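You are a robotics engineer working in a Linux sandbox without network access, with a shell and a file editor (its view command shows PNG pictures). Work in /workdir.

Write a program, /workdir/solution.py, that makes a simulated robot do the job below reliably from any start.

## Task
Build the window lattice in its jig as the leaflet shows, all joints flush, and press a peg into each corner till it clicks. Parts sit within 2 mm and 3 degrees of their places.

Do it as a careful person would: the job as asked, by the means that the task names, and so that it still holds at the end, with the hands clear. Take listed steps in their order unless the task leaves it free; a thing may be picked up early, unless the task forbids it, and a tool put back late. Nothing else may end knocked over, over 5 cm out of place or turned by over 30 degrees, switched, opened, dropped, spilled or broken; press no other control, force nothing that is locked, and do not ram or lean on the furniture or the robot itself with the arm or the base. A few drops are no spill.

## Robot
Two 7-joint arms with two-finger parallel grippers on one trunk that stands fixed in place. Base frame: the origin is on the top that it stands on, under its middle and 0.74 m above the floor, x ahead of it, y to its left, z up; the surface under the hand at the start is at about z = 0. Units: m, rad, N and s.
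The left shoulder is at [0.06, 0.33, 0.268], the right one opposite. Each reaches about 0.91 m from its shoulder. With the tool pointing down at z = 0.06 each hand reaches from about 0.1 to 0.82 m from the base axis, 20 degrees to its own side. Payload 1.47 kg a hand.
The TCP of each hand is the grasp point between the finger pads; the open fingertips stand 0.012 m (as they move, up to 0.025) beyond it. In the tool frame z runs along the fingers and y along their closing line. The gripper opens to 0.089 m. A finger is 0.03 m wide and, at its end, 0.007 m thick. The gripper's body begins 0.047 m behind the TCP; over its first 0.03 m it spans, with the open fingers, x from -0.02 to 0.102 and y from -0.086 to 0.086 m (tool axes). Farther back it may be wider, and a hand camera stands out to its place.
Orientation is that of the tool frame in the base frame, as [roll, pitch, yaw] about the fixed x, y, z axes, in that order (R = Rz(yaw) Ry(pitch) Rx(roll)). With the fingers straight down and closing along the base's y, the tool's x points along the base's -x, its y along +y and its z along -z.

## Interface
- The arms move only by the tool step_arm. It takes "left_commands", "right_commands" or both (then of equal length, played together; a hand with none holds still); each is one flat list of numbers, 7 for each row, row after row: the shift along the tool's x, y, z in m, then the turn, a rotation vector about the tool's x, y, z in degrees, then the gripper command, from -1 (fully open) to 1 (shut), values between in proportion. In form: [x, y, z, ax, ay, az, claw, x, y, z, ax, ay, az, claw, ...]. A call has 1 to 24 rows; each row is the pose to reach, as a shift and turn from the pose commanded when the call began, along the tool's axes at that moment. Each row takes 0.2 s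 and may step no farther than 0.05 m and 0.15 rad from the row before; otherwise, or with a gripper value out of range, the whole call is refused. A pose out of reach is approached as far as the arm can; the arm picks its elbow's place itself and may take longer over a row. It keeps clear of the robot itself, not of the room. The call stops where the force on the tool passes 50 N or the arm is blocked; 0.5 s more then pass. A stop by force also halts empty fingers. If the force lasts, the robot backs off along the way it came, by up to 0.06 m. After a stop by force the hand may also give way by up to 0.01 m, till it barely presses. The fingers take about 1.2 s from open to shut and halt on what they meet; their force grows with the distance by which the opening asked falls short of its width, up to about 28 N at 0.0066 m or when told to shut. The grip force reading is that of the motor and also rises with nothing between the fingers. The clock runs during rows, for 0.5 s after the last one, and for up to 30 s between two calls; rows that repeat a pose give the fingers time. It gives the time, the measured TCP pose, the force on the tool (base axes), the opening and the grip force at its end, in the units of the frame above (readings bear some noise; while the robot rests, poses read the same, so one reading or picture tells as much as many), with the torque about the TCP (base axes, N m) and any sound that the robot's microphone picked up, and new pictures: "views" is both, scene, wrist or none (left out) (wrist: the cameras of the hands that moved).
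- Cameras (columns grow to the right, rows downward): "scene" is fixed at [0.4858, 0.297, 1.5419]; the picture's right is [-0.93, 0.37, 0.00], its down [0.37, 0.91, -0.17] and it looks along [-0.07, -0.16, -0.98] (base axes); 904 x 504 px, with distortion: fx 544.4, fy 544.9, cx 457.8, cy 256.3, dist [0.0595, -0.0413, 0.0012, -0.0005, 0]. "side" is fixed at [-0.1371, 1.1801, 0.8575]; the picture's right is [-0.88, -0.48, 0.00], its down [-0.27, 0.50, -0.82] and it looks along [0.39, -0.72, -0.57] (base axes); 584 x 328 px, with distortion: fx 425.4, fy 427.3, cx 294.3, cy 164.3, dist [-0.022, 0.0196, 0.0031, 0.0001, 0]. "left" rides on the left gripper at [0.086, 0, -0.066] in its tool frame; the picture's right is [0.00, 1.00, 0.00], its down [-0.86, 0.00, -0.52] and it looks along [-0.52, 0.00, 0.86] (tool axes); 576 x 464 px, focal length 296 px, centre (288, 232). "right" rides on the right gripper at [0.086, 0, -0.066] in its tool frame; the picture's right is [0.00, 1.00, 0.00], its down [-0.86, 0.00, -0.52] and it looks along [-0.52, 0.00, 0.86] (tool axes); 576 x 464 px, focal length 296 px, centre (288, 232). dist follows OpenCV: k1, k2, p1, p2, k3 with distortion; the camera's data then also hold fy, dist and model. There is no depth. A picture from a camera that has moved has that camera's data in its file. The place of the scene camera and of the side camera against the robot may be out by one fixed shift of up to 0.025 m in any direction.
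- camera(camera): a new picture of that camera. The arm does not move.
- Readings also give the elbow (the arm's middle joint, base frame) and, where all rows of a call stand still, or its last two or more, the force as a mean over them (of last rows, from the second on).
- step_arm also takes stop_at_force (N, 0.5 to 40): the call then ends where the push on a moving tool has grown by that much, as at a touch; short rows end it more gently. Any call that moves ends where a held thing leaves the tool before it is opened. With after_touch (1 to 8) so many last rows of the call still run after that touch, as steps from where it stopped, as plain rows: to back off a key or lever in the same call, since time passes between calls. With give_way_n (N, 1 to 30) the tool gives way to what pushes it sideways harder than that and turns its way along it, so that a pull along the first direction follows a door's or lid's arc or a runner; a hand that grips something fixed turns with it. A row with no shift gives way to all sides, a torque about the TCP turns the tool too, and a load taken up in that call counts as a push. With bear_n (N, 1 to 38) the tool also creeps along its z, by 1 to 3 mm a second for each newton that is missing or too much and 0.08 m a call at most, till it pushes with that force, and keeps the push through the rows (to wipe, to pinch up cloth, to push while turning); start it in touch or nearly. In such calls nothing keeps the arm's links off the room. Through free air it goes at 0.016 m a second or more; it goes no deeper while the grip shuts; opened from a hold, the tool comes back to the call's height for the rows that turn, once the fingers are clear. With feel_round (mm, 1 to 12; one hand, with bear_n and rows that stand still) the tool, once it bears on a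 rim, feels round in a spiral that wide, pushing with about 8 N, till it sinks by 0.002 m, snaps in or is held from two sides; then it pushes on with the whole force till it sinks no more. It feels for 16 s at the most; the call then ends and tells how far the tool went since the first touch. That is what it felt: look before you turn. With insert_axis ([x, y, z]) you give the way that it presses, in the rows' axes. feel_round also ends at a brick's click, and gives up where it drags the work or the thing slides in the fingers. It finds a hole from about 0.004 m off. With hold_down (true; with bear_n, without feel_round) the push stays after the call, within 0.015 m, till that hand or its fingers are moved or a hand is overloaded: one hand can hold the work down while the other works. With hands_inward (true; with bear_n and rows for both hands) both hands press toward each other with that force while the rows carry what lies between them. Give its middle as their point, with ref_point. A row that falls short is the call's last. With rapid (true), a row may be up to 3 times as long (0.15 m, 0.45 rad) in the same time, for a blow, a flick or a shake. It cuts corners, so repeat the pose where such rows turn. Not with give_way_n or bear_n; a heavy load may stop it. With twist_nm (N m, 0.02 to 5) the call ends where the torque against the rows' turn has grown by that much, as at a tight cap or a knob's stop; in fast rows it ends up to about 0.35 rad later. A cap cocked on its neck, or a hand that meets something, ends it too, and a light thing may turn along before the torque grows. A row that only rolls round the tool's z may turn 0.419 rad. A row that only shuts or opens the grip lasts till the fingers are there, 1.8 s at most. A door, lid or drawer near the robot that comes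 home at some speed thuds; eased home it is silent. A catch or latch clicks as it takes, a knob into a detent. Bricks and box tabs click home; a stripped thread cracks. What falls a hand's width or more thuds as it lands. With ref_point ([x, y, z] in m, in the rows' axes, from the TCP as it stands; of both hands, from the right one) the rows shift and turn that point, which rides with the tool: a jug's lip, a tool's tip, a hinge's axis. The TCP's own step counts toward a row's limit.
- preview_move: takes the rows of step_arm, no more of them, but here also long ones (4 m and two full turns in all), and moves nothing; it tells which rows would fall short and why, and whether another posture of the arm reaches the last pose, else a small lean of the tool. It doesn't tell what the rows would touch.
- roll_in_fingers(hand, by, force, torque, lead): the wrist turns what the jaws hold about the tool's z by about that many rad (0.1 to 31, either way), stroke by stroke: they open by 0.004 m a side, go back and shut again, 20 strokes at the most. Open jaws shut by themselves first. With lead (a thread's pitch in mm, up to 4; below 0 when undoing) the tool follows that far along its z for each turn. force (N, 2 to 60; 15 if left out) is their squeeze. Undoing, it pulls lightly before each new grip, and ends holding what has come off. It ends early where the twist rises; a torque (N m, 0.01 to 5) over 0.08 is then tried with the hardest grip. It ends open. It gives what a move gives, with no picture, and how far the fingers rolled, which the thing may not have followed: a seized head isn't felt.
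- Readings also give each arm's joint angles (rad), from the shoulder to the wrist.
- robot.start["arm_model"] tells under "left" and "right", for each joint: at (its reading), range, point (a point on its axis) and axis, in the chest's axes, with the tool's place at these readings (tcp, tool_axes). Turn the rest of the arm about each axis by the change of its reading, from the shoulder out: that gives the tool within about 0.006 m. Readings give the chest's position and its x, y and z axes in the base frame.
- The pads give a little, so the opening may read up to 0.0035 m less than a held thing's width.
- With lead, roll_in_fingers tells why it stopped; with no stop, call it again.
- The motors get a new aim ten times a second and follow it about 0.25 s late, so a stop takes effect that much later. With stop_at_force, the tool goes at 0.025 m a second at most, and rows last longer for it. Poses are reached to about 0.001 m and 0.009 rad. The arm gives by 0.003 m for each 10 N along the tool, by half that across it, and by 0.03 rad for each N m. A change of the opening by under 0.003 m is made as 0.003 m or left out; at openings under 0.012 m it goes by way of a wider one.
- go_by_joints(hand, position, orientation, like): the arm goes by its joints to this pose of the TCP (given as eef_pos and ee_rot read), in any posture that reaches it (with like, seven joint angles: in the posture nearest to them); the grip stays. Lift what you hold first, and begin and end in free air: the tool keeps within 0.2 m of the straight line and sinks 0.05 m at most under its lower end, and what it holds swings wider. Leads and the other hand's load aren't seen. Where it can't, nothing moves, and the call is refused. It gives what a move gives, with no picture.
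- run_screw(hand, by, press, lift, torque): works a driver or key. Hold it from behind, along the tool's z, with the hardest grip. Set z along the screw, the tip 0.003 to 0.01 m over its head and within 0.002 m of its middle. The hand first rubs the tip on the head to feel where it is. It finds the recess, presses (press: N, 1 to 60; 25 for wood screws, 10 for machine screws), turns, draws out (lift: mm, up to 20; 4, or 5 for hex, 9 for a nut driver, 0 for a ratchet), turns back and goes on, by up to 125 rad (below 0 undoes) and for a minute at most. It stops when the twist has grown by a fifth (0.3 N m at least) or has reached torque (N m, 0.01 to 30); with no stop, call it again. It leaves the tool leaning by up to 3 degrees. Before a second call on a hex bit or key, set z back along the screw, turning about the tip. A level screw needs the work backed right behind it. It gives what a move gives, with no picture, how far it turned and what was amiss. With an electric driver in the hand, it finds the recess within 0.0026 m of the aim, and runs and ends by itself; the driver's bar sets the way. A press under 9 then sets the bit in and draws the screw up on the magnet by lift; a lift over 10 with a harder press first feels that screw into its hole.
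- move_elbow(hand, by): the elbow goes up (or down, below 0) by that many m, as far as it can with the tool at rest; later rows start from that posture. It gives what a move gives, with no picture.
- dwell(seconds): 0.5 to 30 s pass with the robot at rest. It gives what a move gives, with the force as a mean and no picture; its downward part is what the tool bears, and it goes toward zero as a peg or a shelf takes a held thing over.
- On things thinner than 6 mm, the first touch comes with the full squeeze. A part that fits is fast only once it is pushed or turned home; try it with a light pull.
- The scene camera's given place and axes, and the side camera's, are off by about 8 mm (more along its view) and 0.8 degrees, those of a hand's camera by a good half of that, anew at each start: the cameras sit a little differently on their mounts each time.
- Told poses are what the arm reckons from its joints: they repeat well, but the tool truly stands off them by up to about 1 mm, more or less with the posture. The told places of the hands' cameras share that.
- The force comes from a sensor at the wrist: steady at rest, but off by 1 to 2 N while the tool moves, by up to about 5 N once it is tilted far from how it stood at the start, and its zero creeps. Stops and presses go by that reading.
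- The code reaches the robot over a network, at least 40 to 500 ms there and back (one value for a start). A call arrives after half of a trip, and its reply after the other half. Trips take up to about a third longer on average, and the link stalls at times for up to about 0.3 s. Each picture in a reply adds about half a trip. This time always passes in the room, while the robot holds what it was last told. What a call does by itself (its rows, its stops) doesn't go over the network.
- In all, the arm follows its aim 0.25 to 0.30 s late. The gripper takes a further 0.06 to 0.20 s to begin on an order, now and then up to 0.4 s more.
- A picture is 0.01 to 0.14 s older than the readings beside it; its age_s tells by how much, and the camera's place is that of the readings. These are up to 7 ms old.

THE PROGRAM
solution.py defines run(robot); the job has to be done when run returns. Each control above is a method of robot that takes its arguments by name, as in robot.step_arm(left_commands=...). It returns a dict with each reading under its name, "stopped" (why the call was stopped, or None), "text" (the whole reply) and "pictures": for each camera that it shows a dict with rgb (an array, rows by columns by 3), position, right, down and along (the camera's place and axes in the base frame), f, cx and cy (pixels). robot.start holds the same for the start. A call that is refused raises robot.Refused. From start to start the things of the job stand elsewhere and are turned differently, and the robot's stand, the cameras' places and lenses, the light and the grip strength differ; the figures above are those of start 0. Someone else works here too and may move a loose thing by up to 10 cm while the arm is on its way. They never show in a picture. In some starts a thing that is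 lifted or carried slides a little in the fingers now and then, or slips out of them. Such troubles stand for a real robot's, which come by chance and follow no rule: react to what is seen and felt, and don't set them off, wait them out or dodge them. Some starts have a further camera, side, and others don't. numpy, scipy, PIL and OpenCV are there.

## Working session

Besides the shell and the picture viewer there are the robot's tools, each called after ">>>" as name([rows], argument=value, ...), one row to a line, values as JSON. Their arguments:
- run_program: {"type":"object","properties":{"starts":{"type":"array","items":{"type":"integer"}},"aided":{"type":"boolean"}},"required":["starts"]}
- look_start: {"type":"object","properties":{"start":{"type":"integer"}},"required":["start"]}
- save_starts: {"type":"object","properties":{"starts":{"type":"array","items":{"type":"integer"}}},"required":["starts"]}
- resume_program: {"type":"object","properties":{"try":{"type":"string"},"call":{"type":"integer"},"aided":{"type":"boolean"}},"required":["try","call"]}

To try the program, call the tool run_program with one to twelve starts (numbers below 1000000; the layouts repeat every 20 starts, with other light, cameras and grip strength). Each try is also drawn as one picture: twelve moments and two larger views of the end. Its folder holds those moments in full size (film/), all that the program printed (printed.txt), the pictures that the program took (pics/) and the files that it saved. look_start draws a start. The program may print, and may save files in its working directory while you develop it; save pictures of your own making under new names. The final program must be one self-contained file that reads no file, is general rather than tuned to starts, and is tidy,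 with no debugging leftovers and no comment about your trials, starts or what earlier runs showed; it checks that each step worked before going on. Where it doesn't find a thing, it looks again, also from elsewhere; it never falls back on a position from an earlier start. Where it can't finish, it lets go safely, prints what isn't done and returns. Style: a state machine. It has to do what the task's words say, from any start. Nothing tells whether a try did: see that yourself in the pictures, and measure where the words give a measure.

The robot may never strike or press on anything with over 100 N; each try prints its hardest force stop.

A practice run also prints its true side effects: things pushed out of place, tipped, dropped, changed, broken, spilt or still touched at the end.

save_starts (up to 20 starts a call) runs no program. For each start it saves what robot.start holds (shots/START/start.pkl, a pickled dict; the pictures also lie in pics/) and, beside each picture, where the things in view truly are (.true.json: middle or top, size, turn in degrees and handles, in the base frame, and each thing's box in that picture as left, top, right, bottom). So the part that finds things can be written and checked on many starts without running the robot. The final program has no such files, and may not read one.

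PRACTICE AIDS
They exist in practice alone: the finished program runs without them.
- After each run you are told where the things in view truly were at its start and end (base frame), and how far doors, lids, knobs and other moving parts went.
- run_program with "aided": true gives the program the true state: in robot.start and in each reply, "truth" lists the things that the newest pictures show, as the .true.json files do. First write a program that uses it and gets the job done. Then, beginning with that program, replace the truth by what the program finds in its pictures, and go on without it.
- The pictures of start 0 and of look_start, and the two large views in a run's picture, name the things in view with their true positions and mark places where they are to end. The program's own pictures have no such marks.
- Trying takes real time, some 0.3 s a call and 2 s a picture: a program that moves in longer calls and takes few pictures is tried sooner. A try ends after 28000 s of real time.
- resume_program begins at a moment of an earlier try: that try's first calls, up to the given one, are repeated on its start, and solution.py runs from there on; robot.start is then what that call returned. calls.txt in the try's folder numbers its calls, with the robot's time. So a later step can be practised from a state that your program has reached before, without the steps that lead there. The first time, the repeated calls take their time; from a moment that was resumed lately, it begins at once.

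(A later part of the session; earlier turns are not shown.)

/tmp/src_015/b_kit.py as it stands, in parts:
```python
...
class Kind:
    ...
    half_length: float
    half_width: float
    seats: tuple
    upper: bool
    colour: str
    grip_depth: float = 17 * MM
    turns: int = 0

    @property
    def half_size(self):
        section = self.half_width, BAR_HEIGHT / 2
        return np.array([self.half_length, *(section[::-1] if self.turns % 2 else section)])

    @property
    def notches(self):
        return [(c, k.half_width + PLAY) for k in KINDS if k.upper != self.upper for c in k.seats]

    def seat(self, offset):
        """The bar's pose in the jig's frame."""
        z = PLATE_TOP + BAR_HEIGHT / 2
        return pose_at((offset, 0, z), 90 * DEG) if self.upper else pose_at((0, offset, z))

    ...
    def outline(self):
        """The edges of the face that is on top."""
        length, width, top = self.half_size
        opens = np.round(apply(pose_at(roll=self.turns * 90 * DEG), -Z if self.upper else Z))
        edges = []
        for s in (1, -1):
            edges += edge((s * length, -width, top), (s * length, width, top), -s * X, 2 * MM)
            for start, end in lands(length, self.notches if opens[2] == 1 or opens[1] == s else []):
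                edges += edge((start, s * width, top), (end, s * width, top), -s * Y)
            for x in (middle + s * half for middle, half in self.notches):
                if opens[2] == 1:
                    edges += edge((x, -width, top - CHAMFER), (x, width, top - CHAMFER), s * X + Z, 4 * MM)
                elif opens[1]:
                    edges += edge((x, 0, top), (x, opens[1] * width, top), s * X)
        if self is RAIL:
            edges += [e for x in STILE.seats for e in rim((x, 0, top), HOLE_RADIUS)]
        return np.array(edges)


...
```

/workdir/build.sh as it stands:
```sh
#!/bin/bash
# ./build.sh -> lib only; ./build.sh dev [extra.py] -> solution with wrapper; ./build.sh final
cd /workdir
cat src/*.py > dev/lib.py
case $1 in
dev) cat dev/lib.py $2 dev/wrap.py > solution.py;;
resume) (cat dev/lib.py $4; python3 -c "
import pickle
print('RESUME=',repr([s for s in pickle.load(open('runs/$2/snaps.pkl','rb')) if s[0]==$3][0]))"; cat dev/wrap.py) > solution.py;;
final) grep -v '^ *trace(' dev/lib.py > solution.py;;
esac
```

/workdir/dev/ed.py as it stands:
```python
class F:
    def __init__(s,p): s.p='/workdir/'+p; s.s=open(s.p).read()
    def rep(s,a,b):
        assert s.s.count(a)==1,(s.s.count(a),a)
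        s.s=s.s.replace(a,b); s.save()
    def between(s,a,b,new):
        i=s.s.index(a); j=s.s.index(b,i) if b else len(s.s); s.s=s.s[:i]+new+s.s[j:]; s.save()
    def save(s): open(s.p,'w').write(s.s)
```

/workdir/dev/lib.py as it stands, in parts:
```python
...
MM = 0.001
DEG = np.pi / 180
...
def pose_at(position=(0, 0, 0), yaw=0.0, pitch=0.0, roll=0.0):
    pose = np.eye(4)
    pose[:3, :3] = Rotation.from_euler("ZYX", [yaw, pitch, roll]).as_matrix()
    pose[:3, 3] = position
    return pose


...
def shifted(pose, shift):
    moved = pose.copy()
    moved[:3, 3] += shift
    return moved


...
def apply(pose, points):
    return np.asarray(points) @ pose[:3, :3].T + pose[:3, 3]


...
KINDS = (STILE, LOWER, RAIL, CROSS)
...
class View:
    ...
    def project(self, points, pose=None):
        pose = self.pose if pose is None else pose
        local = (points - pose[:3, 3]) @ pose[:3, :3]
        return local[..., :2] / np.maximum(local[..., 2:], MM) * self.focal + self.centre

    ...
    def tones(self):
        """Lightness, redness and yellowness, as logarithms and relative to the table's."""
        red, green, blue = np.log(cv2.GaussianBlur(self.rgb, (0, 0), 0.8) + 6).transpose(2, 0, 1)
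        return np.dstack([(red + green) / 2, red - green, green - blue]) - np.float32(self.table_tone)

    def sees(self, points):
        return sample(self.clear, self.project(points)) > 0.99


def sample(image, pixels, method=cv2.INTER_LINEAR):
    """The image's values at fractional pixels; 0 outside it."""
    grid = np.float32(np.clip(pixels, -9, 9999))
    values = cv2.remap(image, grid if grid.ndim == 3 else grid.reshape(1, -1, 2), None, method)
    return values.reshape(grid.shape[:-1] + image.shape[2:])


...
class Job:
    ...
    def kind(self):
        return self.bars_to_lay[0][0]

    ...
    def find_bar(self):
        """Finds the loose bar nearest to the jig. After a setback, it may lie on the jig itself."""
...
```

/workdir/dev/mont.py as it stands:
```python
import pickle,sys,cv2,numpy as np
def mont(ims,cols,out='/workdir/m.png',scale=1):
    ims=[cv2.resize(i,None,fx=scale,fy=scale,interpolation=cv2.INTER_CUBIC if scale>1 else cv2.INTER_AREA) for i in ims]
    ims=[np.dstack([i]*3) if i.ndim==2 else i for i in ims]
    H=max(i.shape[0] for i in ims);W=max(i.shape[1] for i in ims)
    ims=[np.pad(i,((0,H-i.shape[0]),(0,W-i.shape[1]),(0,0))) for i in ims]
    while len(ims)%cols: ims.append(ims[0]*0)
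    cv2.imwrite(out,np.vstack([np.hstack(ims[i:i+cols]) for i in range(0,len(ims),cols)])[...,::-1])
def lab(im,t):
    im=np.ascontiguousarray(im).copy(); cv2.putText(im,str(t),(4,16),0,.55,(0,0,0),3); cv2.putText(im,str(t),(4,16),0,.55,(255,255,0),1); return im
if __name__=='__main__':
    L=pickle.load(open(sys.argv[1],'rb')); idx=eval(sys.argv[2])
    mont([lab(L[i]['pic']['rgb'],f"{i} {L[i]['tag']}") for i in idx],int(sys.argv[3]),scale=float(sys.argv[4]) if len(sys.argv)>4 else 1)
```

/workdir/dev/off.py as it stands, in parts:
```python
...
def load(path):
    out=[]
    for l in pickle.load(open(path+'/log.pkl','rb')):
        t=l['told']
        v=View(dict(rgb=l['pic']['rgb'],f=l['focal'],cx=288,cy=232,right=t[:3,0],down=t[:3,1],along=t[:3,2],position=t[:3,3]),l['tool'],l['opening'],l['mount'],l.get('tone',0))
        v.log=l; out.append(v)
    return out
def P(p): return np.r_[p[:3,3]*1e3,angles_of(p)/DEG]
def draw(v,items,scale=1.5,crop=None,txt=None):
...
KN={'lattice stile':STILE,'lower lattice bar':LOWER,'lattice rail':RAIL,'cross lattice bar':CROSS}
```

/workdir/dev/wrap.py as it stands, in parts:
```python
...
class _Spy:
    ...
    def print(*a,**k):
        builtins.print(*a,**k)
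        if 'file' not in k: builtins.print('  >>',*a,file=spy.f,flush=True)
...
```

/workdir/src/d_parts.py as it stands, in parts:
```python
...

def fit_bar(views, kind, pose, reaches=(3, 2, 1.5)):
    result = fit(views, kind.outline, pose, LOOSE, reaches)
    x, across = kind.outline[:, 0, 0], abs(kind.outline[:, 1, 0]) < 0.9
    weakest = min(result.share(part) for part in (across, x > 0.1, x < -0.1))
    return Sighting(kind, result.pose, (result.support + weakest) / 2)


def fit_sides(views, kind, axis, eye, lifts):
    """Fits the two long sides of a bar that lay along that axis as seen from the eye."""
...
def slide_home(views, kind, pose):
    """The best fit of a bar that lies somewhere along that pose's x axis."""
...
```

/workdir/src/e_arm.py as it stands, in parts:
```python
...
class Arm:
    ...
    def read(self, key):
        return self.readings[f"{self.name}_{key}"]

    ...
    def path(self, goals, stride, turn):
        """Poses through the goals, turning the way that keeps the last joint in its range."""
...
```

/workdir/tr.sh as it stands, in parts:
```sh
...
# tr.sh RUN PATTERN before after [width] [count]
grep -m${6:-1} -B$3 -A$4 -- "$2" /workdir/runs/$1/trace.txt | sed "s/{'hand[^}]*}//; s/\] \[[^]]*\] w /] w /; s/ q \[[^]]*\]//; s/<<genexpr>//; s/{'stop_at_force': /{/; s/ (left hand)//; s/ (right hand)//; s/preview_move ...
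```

```bash
cd /workdir; grep -c "STATE TURN_BAR" runs/021_*/trace.txt; grep "\.\. fine\|>>\|\.\. held\|proud\|pressed\|felt" runs/021_start85/trace.txt | grep -v " 0\.[1-5][0-9]* [0-3]$" | head -48 | tail -22| cut -c1-150; echo; sed -n '/STATE PICK_BAR/,/no longer/p' runs/021_start89/trace.txt | head -44 | sed "s/{'hand[^}]*}//; s/\] \[[^]]*\] w /] w /; s/myplay<//" | grep -v "every row\|look<\|look 0\|grip<\|move<appr" | cut -c1-230
```

```text
runs/021_start80/trace.txt:1
runs/021_start81/trace.txt:2
runs/021_start85/trace.txt:2
runs/021_start89/trace.txt:0
  >> CARRY_BAR: the left hand didn't get there (stopped in row 5 (left hand): the held thing left the tool; the commanded pose is now the measured one
  .. fine [398.83 454.72  10.3 ] [-0.23 -0.03 -0.24] 0.93 0
  .. held [ 0.6   0.27  0.01 -0.05  0.04  0.45] 0.9 jig [ 0.33 -0.12  0.08  0.48  0.33 -0.92] 0.9
  .. proud [ 0.04  0.23 -0.11  3.43  2.69  2.88]
  .. pressed 0.0
  .. pressed -0.2
  .. fine [ 307.03 -126.3    10.4 ] [-4.76 -0.15 -0.33] 1.0 0
  >> CARRY_BAR: TEST DROP -1
  .. fine [ 305.96 -108.53   10.41] [-8.36  0.12 -0.07] 0.99 0
  .. held [-0.01  0.4  -0.01 -0.02  0.01  6.38] 0.93 jig [-0.87 -0.11 -0.66  0.06 -0.5  -0.21] 0.89
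  .. proud [ 0.5   0.31 -6.    1.65 -7.95 -2.04]
  .. felt [ 0.09 -0.78 -5.9  -8.5  15.06 -3.02]
  .. pressed 3.1
  >> PRESS_BAR: the rail isn't flush
  .. fine [485.37  69.96  28.52] [-89.97  -2.5   -0.56] 0.96 0
  .. held [  0.31  -0.66  -2.4    0.05 -41.03  -0.39] 0.99 jig [ 1.02 -0.2  -0.47 -0.17  0.58 -1.2 ] 0.95
  .. proud [  1.1    0.28 -10.38   1.36  -5.59   2.48]
  .. felt [  2.47   0.49  -7.02   1.55 -32.61  -3.44]
  .. pressed 10.2
  >> PRESS_BAR: the rail isn't flush
  .. fine [485.92  70.45  28.81] [-90.05  -2.43  -0.8 ] 0.99 0
  .. held [ 1.18 -0.44  0.06  0.19 -1.29 -0.12] 0.95 jig [ 0.95 -0.54 -0.26  0.01  0.56 -1.37] 0.95

  .. STATE PICK_BAR @68
69 swing<approach<pick_bar l 85.2 [237.7, 192.5, 179.5] [-177.9, 0.2, -0.1] F [-0.1, -0.1, 0.0] w 0.0883 0.1 q [0.6, -0.9, 0.0, 2.9, 0.0, 1.2, 0.7]  
73 feel<pick_bar l 92.6 [238.3, 192.8, 54.7] [-177.9, 0.2, -0.1] F [0.2, -0.3, 0.0] w 0.0305 0.0 q [0.6, -0.5, 0.0, 3.1, 0.0, 0.6, 0.7] {'stop_at_force': 4} 
  .. check [ 0.94 -0.3   0.02 -0.    0.05 -0.14] 0.87
75 feel<pick_bar l 94.9 [238.2, 192.8, 29.4] [-177.9, 0.2, -0.1] F [-0.2, -0.3, 0.1] w 0.0305 0.1 q [0.6, -0.4, 0.0, 3.1, 0.0, 0.4, 0.7] {'stop_at_force': 4} 
  .. STATE CARRY_BAR @76
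77 move<carry_bar l 100.5 [238.2, 192.8, 84.4] [-177.7, 0.2, 25.3] F [0.1, -0.1, -0.3] w 0.0219 28.0 q [1.0, -1.6, -1.5, 3.2, -1.2, 1.2, 1.0]  left hand out of reach, approached as far as the arm can: row 9 (row 9: the arm would m
  >> CARRY_BAR: the left hand fell short
  .. STATE RECOVER @77
79 feel<recover l 104.9 [237.7, 192.6, 31.1] [-177.6, 0.2, 25.2] F [-0.6, 0.1, 0.6] w 0.0219 28.2 q [1.0, -1.5, -1.9, 3.1, -1.6, 1.1, 1.0] {'stop_at_force': 3} stopped in row 18 (left hand): force
81 move<rise<recover l 106.8 [238.2, 201.0, 47.3] [-178.1, 0.2, 25.3] F [-0.1, 0.0, 0.0] w 0.0292 0.2 q [0.9, -1.6, -1.8, 3.2, -1.5, 1.2, 0.9]  left hand out of reach, approached as far as the arm can: row 2 (row 2: the arm would 
  .. STATE CHOOSE @82
  .. STATE FIND_BAR @82
83 move<rise<approach l 107.7 [238.2, 201.5, 49.1] [-178.2, 0.3, 25.3] F [0.2, -0.2, 0.1] w 0.0292 0.1 q [0.9, -1.6, -1.8, 3.2, -1.5, 1.2, 0.9]  left hand out of reach, approached as far as the arm can: row 1 (row 1: the arm would
84 swing<approach<travel<survey<find_bar l 111.0 [380.4, 154.3, 355.9] [89.9, 22.0, -0.1] F [-0.1, -0.3, 0.3] w 0.0292 0.2 q [0.3, -0.5, -0.0, 2.2, 0.4, 1.3, -1.4]  
  .. survey [152.95 179.35  11.36] 0.88/0 [336.26 312.57   8.7 ] 0.84/0 [254.39 321.05  24.45] 0.38/0 [152.91 179.36  11.28] 0.88/0
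89 swing<approach<look_closely<find_bar l 121.6 [157.9, 93.7, 179.2] [-87.0, 33.0, -0.2] F [0.0, -0.6, 0.0] w 0.0888 0.1 q [1.2, -0.2, 0.1, 2.4, -0.1, 1.5, 2.9]  
93 move<look_closely<find_bar l 123.9 [153.0, 174.6, 187.8] [-86.5, 14.6, 0.1] F [-0.3, -0.5, -0.4] w 0.0888 0.1 q [1.2, -0.8, -0.0, 2.8, -0.1, 1.4, 2.8]  
  .. fine [152.71 179.95  10.26] [ 3.57 -0.1  -0.06] 0.85 0
  .. STATE PICK_BAR @94
95 swing<approach<pick_bar l 128.1 [152.2, 179.9, 179.6] [-176.5, 0.2, 0.1] F [-0.1, -0.7, 0.3] w 0.0888 0.0 q [1.0, -1.2, 0.0, 3.0, 0.0, 1.3, 1.1]  
99 feel<pick_bar l 135.7 [152.5, 179.9, 54.5] [-176.5, 0.2, 0.1] F [0.2, -0.5, 0.0] w 0.0308 0.1 q [1.7, -1.4, -1.2, 3.2, -1.2, 1.4, 1.8] {'stop_at_force': 4} 
```

```bash
cd /workdir/dev; python3 - <<'E'
from off import *
a=load('/workdir/runs/021_start85'); b=load('/workdir/runs/021_start89')
ims=[draw(v,[],1) for v in [v for v in a if 'look_closely' in v.log['tag']][-2:]]+[draw(a[-2],[],1)]
ims+=[draw(v,[],1) for v in (b[15],b[17],b[-4])]
mont(ims,3)
E
```

```text
(no output)
```

View /workdir/m.png

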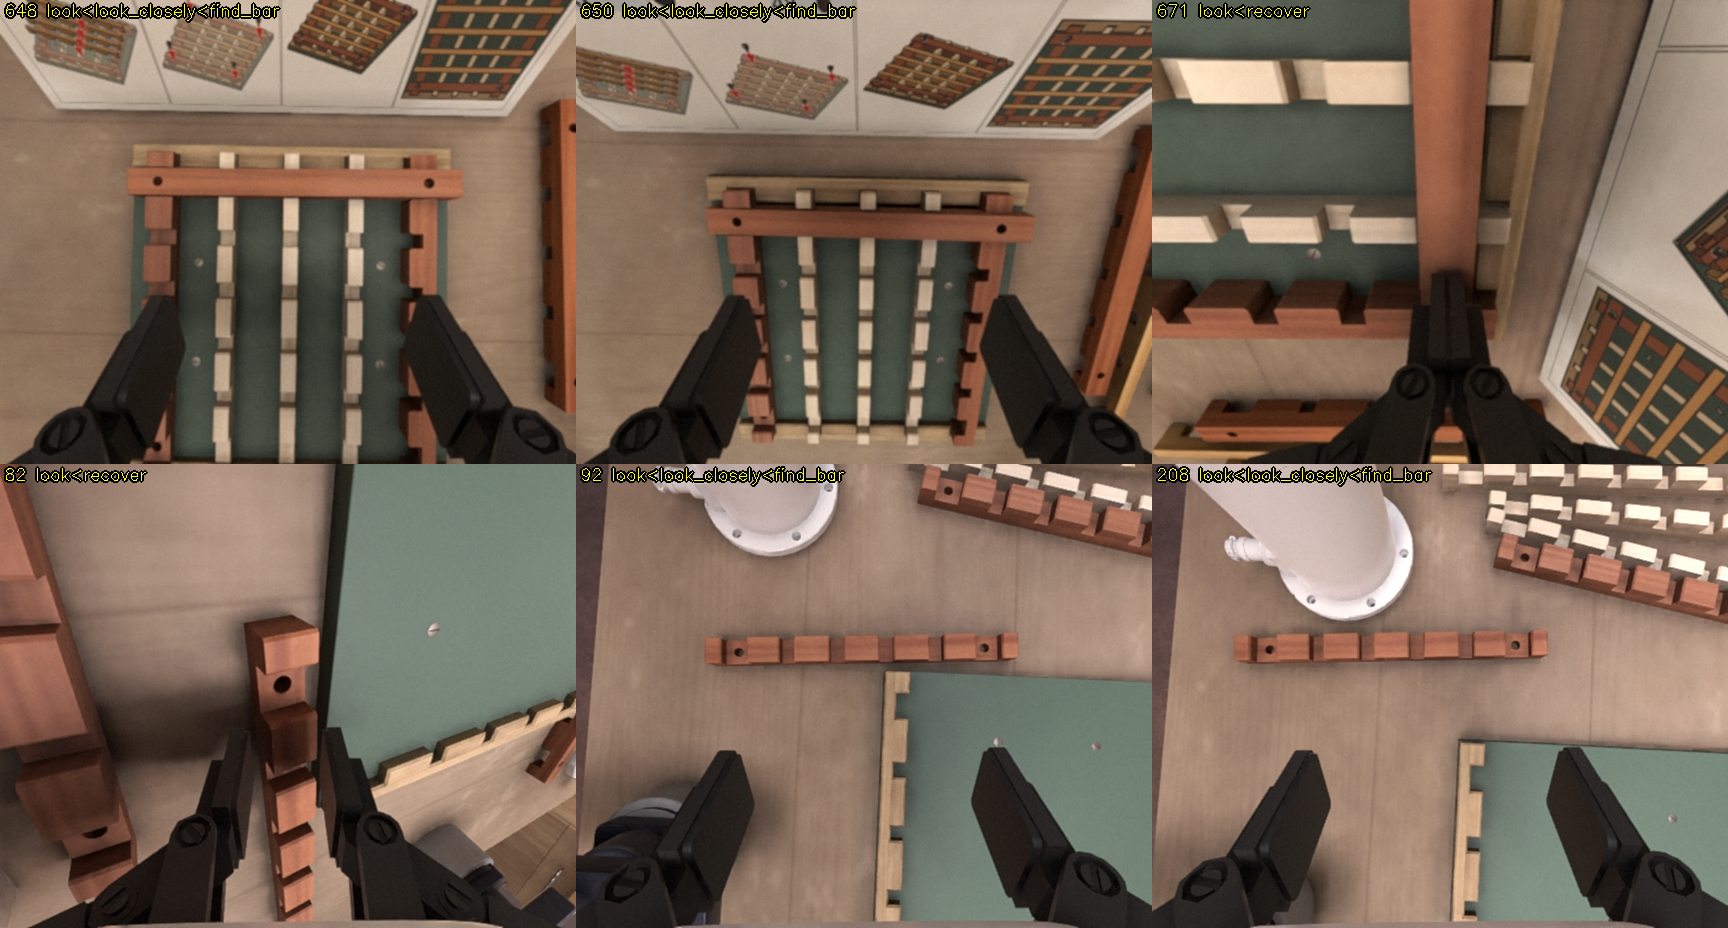

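```bash
cd /workdir && grep "\.\. fine\|>>\|\.\. held\|TURN_BAR\|look<look_c\|look<seat" runs/021_start85/trace.txt | head -24 | cut -c1-150; grep -h "\.\. held" runs/01[458]*/trace.txt runs/021*/trace.txt | sed 's/.*\] \([0-9.]*\) jig.*/\1/' | sort -n | uniq -c | head -22 | tr '\n' ';'
```

```text
66 look<look_closely<find_bar camera left view 11
68 look<look_closely<find_bar camera left view 12
  .. fine [369.46 262.06  10.61] [0.14 0.03 0.21] 0.66 0
  >> CARRY_BAR: TEST DROP 5
93 look<look_closely<find_bar camera left view 17
95 look<look_closely<find_bar camera left view 18
  .. fine [373.17 205.45  30.72] [1.32 0.26 0.18] 0.74 3
  .. STATE TURN_BAR @104
127 look<seat_bar camera right view 20
  .. held [-0.38 -1.57  0.02  0.03  0.35 -1.01] 0.77 jig [-0.08  0.24  0.1   0.11  0.2   0.91] 0.86
150 look<look_closely<find_bar camera left view 22
152 look<look_closely<find_bar camera left view 23
  .. fine [373.02 308.41   9.83] [-2.72  0.4   0.34] 0.75 0
163 look<seat_bar camera left view 25
  .. held [-0.25  0.22  0.04 -0.12 -0.26  0.36] 0.97 jig [-0.22  0.02  0.04 -0.05  0.1   0.15] 0.7
181 look<look_closely<find_bar camera left view 27
183 look<look_closely<find_bar camera left view 28
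  .. fine [390.34 351.56  10.81] [ 1.35 -0.04  0.1 ] 0.81 0
  >> CARRY_BAR: TEST DROP 4
211 look<look_closely<find_bar camera left view 33
213 look<look_closely<find_bar camera left view 34
  .. fine [ 543.35 -126.01   21.4 ] [-89.78   1.65  -0.44] 0.37 2
217 look<look_closely<find_bar camera left view 35
219 look<look_closely<find_bar camera left view 36
      1 0.35;      1 0.66;      1 0.71;      1 0.72;      1 0.75;      2 0.76;      1 0.77;      2 0.79;      2 0.81;      3 0.82;      7 0.83;      6 0.84;      4 0.85;     19 0.86;      5 0.87;      5 0.88;     13 0.89;     31 0.9;     17 0.91;     10 0.92;     38 0.93;     11 0.94;
```

```bash
cd /workdir/dev; cat > t11.py <<'E'
from off import *
import re
def cases(pattern):
    for run in sorted(glob.glob('/workdir/runs/'+pattern)):
        vs=load(run); tr=open(run+'/trace.txt').read().split('\n'); nlaid=0; order=[k for k in KINDS for _ in k.seats]; last=[]
        for i,l in enumerate(tr):
            if 'STATE CHOOSE' in l and 'pressed' in tr[i-1]: nlaid+=1
            m=re.match(r'\d+ look<look_closely<find_bar.*view (\d+)',l)
            if m: last=(last+[int(m[1])])[-2:]
            m=re.match(r'  \.\. fine \[(.*?)\] \[(.*?)\] (\S+) ?(\d?)',l)
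            if m and 'PICK_BAR' in tr[i+1]:
                fine=pose_at(np.fromstring(m[1],sep=' ')*MM,*np.fromstring(m[2],sep=' ')*DEG); k=order[nlaid]
                ts=[t for t in vs[last[1]].log['truth'] if KN.get(t['name']) is k]
                t=min(ts,key=lambda t:norm(t['centre']-fine[:3,3]))
                yield run[-11:],last,[vs[n] for n in last],k,fine,float(m[3]),int(m[4] or 0),t
if __name__=='__main__':
    ims=[]
    for run,idx,views,k,fine,mark,turns,t in cases('021_start85'):
        if idx[0] in (11,17):
            print(idx,P(fine),t)
            for v in views: ims.append(draw(v,[],2.4,(fine[:3,3],400))[300:500])
    mont(ims,2)
E
python3 t11.py
```

```text
[11, 12] [369.46 262.06  10.61   0.14   0.03   0.21] {'name': 'lattice stile', 'centre': [0.37, 0.261, 0.011], 'size': [0.276, 0.022, 0.022], 'yaw': 0.0, 'tilt': 0, 'foot_top_z': [0.0, 0.022]}
[17, 18] [373.17 205.45  30.72   1.32   0.26   0.18] {'name': 'lattice stile', 'centre': [0.373, 0.204, 0.032], 'size': [0.276, 0.022, 0.022], 'yaw': 1.0, 'tilt': 0, 'foot_top_z': [0.021, 0.043]}
```

View /workdir/m.png

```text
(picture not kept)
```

```bash
cd /workdir && python3 - <<'E'
import sys; sys.path.insert(0,'dev')
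from ed import F
k=F('src/b_kit.py'); p=F('src/d_parts.py')
k.rep("""        opens = np.round(apply(pose_at(roll=self.turns * 90 * DEG), -Z if self.upper else Z))
        edges = []
""","""        opens, edges = self.notched_face, []
""")
k.rep('''    def seat(self''','''    @property
    def notched_face(self):
        return np.round(apply(pose_at(roll=self.turns * 90 * DEG), -Z if self.upper else Z))

    def seat(self''')
p.rep('''def fit_bar(''','''def stray_notches(views, kind, pose):
    """The share of notches that show in the halves of the top face that ought to be plain."""
    _, width, top = kind.half_size
    shares = [0]
    for side in (1, -1):
        if kind.notched_face @ (0, side, 1) < 1:
            walls = [(middle + s * half, side * width / 2, top) for middle, half in kind.notches for s in (1, -1)]
            lines = apply(pose, np.array(walls)[:, None] + np.linspace(-2.5 * MM * X, 2.5 * MM * X, 6))
            steps = [np.ptp(sample(view.tones[..., 0], view.project(lines)), axis=1)[view.sees(lines).all(1)]
                     for view in views]
            shares.append(np.mean(np.concatenate([*steps, [0]]) > 0.08))
    return max(shares)


def fit_bar(''')
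p.rep("(result.support + weakest) / 2)","(result.support + weakest - stray_notches(views, kind, result.pose)) / 2)")
E
cd dev; cat > t12.py <<'E'
from t11 import *
from dataclasses import replace
for pat in sys.argv[1:]:
  for run,idx,views,k,fine,mark,turns,t in cases(pat):
    if mark>0.86 and t['tilt']==0 and t['centre'][2]<0.012: continue
    eye=views[1].eye; axis=shifted(fine,0.008*Z); t0=time.time()
    bars=[slide_home(views,k,fit_sides(views,k,axis,eye,[0]))]
    for lies in ((k, replace(k, turns=2)), (replace(k, turns=1), replace(k, turns=3))):
        pose = fit_sides(views, lies[0], axis, eye, [0, 0.017, 0.034])
        bars += [slide_home(views, lie, pose) for lie in lies]
    best=max(bars,key=lambda b:b.mark-0.05*bool(b.kind.turns))
    ok=(best.kind.turns%2==1)==(60<t['tilt']<120) and norm(best.pose[:3,3]-t['centre'])<0.004
    print(run[-11:-8],run[-2:],idx[0],k.name[:5],t['tilt'],t['centre'][2],'|',*(f'{b.kind.turns}:{b.mark:.2f}({stray_notches(views,b.kind,b.pose):.1f})' for b in bars),'' if ok else 'BAD',flush=True)
E
python3 t12.py '021_start8[05]' > o1.txt & sleep 2; python3 t12.py 021_start81 '018_start7[247]' > o2.txt; wait; cat o1.txt o2.txt
```

```text
021 80 30 stile 0 0.011 | 0:0.81(0.0) 0:0.81(0.0) 2:0.48(0.2) 1:0.26(1.0) 3:0.29(0.5) 
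021 80 40 stile 0 0.011 | 0:0.79(0.0) 0:0.80(0.0) 2:0.35(0.2) 1:0.29(0.9) 3:0.34(0.8) 
021 80 45 lower 0 0.011 | 0:0.74(0.0) 0:0.74(0.0) 2:0.43(0.1) 1:0.28(0.2) 3:0.32(0.1) 
021 80 58 lower 0 0.011 | 0:0.85(0.0) 0:0.86(0.0) 2:0.47(0.1) 1:0.33(0.2) 3:0.35(0.1) 
021 80 66 lower 90 0.006 | 0:0.33(0.0) 0:0.33(0.0) 2:0.80(0.0) 1:1.00(0.0) 3:0.18(0.3) 
021 80 86 rail 4 0.04 | 0:0.28(0.1) 0:0.99(0.0) 2:0.44(0.0) 1:0.60(0.0) 3:0.60(0.0) 
021 85 11 stile 0 0.011 | 0:0.65(0.0) 0:0.67(0.0) 2:0.61(0.1) 1:0.24(0.4) 3:0.20(0.4) 
021 85 17 stile 0 0.032 | 0:0.42(0.0) 0:0.69(0.0) 2:0.44(0.5) 1:0.37(0.4) 3:0.31(0.5) 
021 85 22 stile 0 0.011 | 0:0.74(0.0) 0:0.75(0.0) 2:0.53(0.1) 1:0.18(1.0) 3:0.21(1.0) 
021 85 27 lower 0 0.011 | 0:0.81(0.0) 0:0.81(0.0) 2:0.44(0.1) 1:0.30(0.2) 3:0.33(0.2) 
021 85 37 lower 90 0.006 | 0:0.33(0.0) 0:0.33(0.0) 2:0.76(0.0) 1:0.29(0.2) 3:1.00(0.0) 
021 85 42 lower 0 0.011 | 0:0.83(0.0) 0:0.80(0.0) 2:0.53(0.1) 1:0.32(0.2) 3:0.38(0.1) 
021 85 47 lower 0 0.011 | 0:0.82(0.0) 0:0.82(0.0) 2:0.23(0.5) 1:0.34(0.2) 3:0.33(0.2) 
021 85 81 rail 3 0.029 | 0:0.54(0.0) 0:0.96(0.0) 2:0.44(0.0) 1:0.60(0.0) 3:0.60(0.0) 
021 85 88 rail 3 0.029 | 0:0.57(0.0) 0:0.99(0.0) 2:0.44(0.0) 1:0.60(0.0) 3:0.60(0.0) 
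021 85 95 rail 3 0.029 | 0:0.53(0.0) 0:0.99(0.0) 2:0.44(0.0) 1:0.60(0.0) 3:0.60(0.0) 
021 85 102 rail 3 0.029 | 0:0.56(0.0) 0:0.95(0.0) 2:0.44(0.0) 1:0.60(0.0) 3:0.61(0.0) 
021 85 109 rail 3 0.029 | 0:0.56(0.0) 0:0.90(0.0) 2:0.43(0.0) 1:0.58(0.0) 3:0.57(0.0) 
021 85 116 rail 3 0.029 | 0:0.54(0.0) 0:0.94(0.0) 2:0.43(0.0) 1:0.59(0.0) 3:0.59(0.0) 
021 81 11 stile 0 0.011 | 0:0.77(0.0) 0:0.77(0.0) 2:0.23(0.9) 1:0.28(0.9) 3:0.28(0.9) 
021 81 17 stile 0 0.011 | 0:0.80(0.0) 0:0.80(0.0) 2:0.39(0.1) 1:0.26(0.9) 3:0.24(1.0) 
021 81 23 stile 0 0.011 | 0:0.78(0.0) 0:0.78(0.0) 2:0.39(0.1) 1:0.30(0.9) 3:0.29(0.9) 
021 81 28 stile 0 0.011 | 0:0.65(0.0) 0:0.66(0.0) 2:0.38(0.1) 1:0.19(0.9) 3:0.22(0.9) 
021 81 54 rail 90 0.011 | 0:0.30(0.3) 0:0.27(0.9) 2:0.71(0.0) 1:0.33(0.0) 3:0.97(0.0) 
021 81 69 rail 4 0.029 | 0:0.31(0.1) 0:0.97(0.0) 2:0.43(0.0) 1:0.58(0.0) 3:0.58(0.0) 
021 81 80 cross 7 0.027 | 0:0.40(0.2) 0:0.97(0.0) 2:0.49(0.0) 1:0.35(0.1) 3:0.27(0.2) 
021 81 117 cross 90 0.006 | 0:0.79(0.0) 0:0.79(0.0) 2:0.36(0.0) 1:0.15(0.5) 3:0.93(0.0) 
018 72 16 stile 0 0.011 | 0:0.85(0.0) 0:0.85(0.0) 2:0.36(0.2) 1:0.28(1.0) 3:0.29(1.0) 
018 72 60 rail 90 0.011 | 0:0.28(0.9) 0:0.29(0.9) 2:0.72(0.0) 1:0.17(0.2) 3:0.99(0.0) 
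018 72 67 rail 90 0.034 | 0:0.19(0.3) 0:0.27(0.9) 2:0.71(0.0) 1:0.18(0.2) 3:0.99(0.0) 
018 72 75 rail 6 0.036 | 0:0.33(0.0) 0:1.00(0.0) 2:0.44(0.0) 1:0.61(0.0) 3:0.61(0.0) 
018 72 80 cross 0 0.011 | 0:0.72(0.0) 0:0.72(0.0) 2:0.42(0.0) 1:0.27(0.1) 3:0.38(0.0) 
018 74 11 stile 0 0.011 | 0:0.84(0.0) 0:0.84(0.0) 2:0.32(0.2) 1:0.31(0.9) 3:0.33(0.9) 
018 74 16 stile 0 0.011 | 0:0.80(0.0) 0:0.80(0.0) 2:0.20(0.9) 1:0.27(0.9) 3:0.28(0.9) 
018 74 32 lower 0 0.011 | 0:0.85(0.0) 0:0.85(0.0) 2:0.48(0.1) 1:0.50(0.2) 3:0.01(0.5) 
018 74 70 cross 90 0.006 | 0:0.74(0.0) 0:0.75(0.0) 2:0.38(0.0) 1:0.14(0.5) 3:1.00(0.0) 
018 74 86 cross 90 0.006 | 0:0.74(0.0) 0:0.76(0.0) 2:0.37(0.0) 1:0.14(0.5) 3:0.99(0.0) 
018 74 92 cross 90 0.04 | 0:0.52(0.0) 0:0.69(0.0) 2:0.32(0.0) 1:0.18(0.3) 3:0.99(0.0) 
018 74 100 cross 90 0.04 | 0:0.59(0.1) 0:0.59(0.1) 2:0.34(0.0) 1:0.19(0.3) 3:0.99(0.0) 
018 74 108 cross 90 0.04 | 0:0.58(0.1) 0:0.58(0.1) 2:0.35(0.0) 1:0.20(0.3) 3:0.99(0.0) 
018 74 114 cross 90 0.04 | 0:0.53(0.0) 0:0.53(0.0) 2:0.36(0.0) 1:0.21(0.3) 3:0.99(0.0) 
018 74 122 cross 90 0.04 | 0:0.50(0.0) 0:0.65(0.0) 2:0.30(0.0) 1:0.19(0.3) 3:0.82(0.0) 
018 77 11 stile 0 0.011 | 0:0.78(0.0) 0:0.78(0.0) 2:0.36(0.2) 1:0.33(0.8) 3:0.29(0.9) 
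018 77 17 stile 0 0.011 | 0:0.80(0.0) 0:0.81(0.0) 2:0.33(0.2) 1:0.29(1.0) 3:0.29(0.9) 
018 77 23 stile 0 0.011 | 0:0.82(0.0) 0:0.82(0.0) 2:0.36(0.1) 1:0.30(0.9) 3:0.34(0.9) 
018 77 29 stile 0 0.011 | 0:0.83(0.0) 0:0.83(0.0) 2:0.37(0.1) 1:0.30(0.9) 3:0.30(0.9) 
018 77 35 stile 0 0.011 | 0:0.83(0.0) 0:0.83(0.0) 2:0.38(0.1) 1:0.31(0.9) 3:0.34(0.9) 
018 77 40 stile 0 0.011 | 0:0.76(0.0) 0:0.76(0.0) 2:0.21(0.3) 1:0.26(1.0) 3:0.30(0.9) 
```

```bash
cd /workdir && wc -l src/*.py && cat build.sh
```

```text
   94 src/a_head.py
  117 src/b_kit.py
   78 src/c_view.py
   92 src/d_fit.py
   61 src/d_jig.py
  158 src/d_parts.py
   79 src/d_pegs.py
  233 src/e_arm.py
   83 src/f_grips.py
  515 src/g_job.py
 1510 total
#!/bin/bash
# ./build.sh -> lib only; ./build.sh dev [extra.py] -> solution with wrapper; ./build.sh final
cd /workdir
cat src/*.py > dev/lib.py
case $1 in
dev) cat dev/lib.py $2 dev/wrap.py > solution.py;;
resume) (cat dev/lib.py $4; python3 -c "
import pickle
print('RESUME=',repr([s for s in pickle.load(open('runs/$2/snaps.pkl','rb')) if s[0]==$3][0]))"; cat dev/wrap.py) > solution.py;;
final) grep -v '^ *trace(' dev/lib.py > solution.py;;
esac
```

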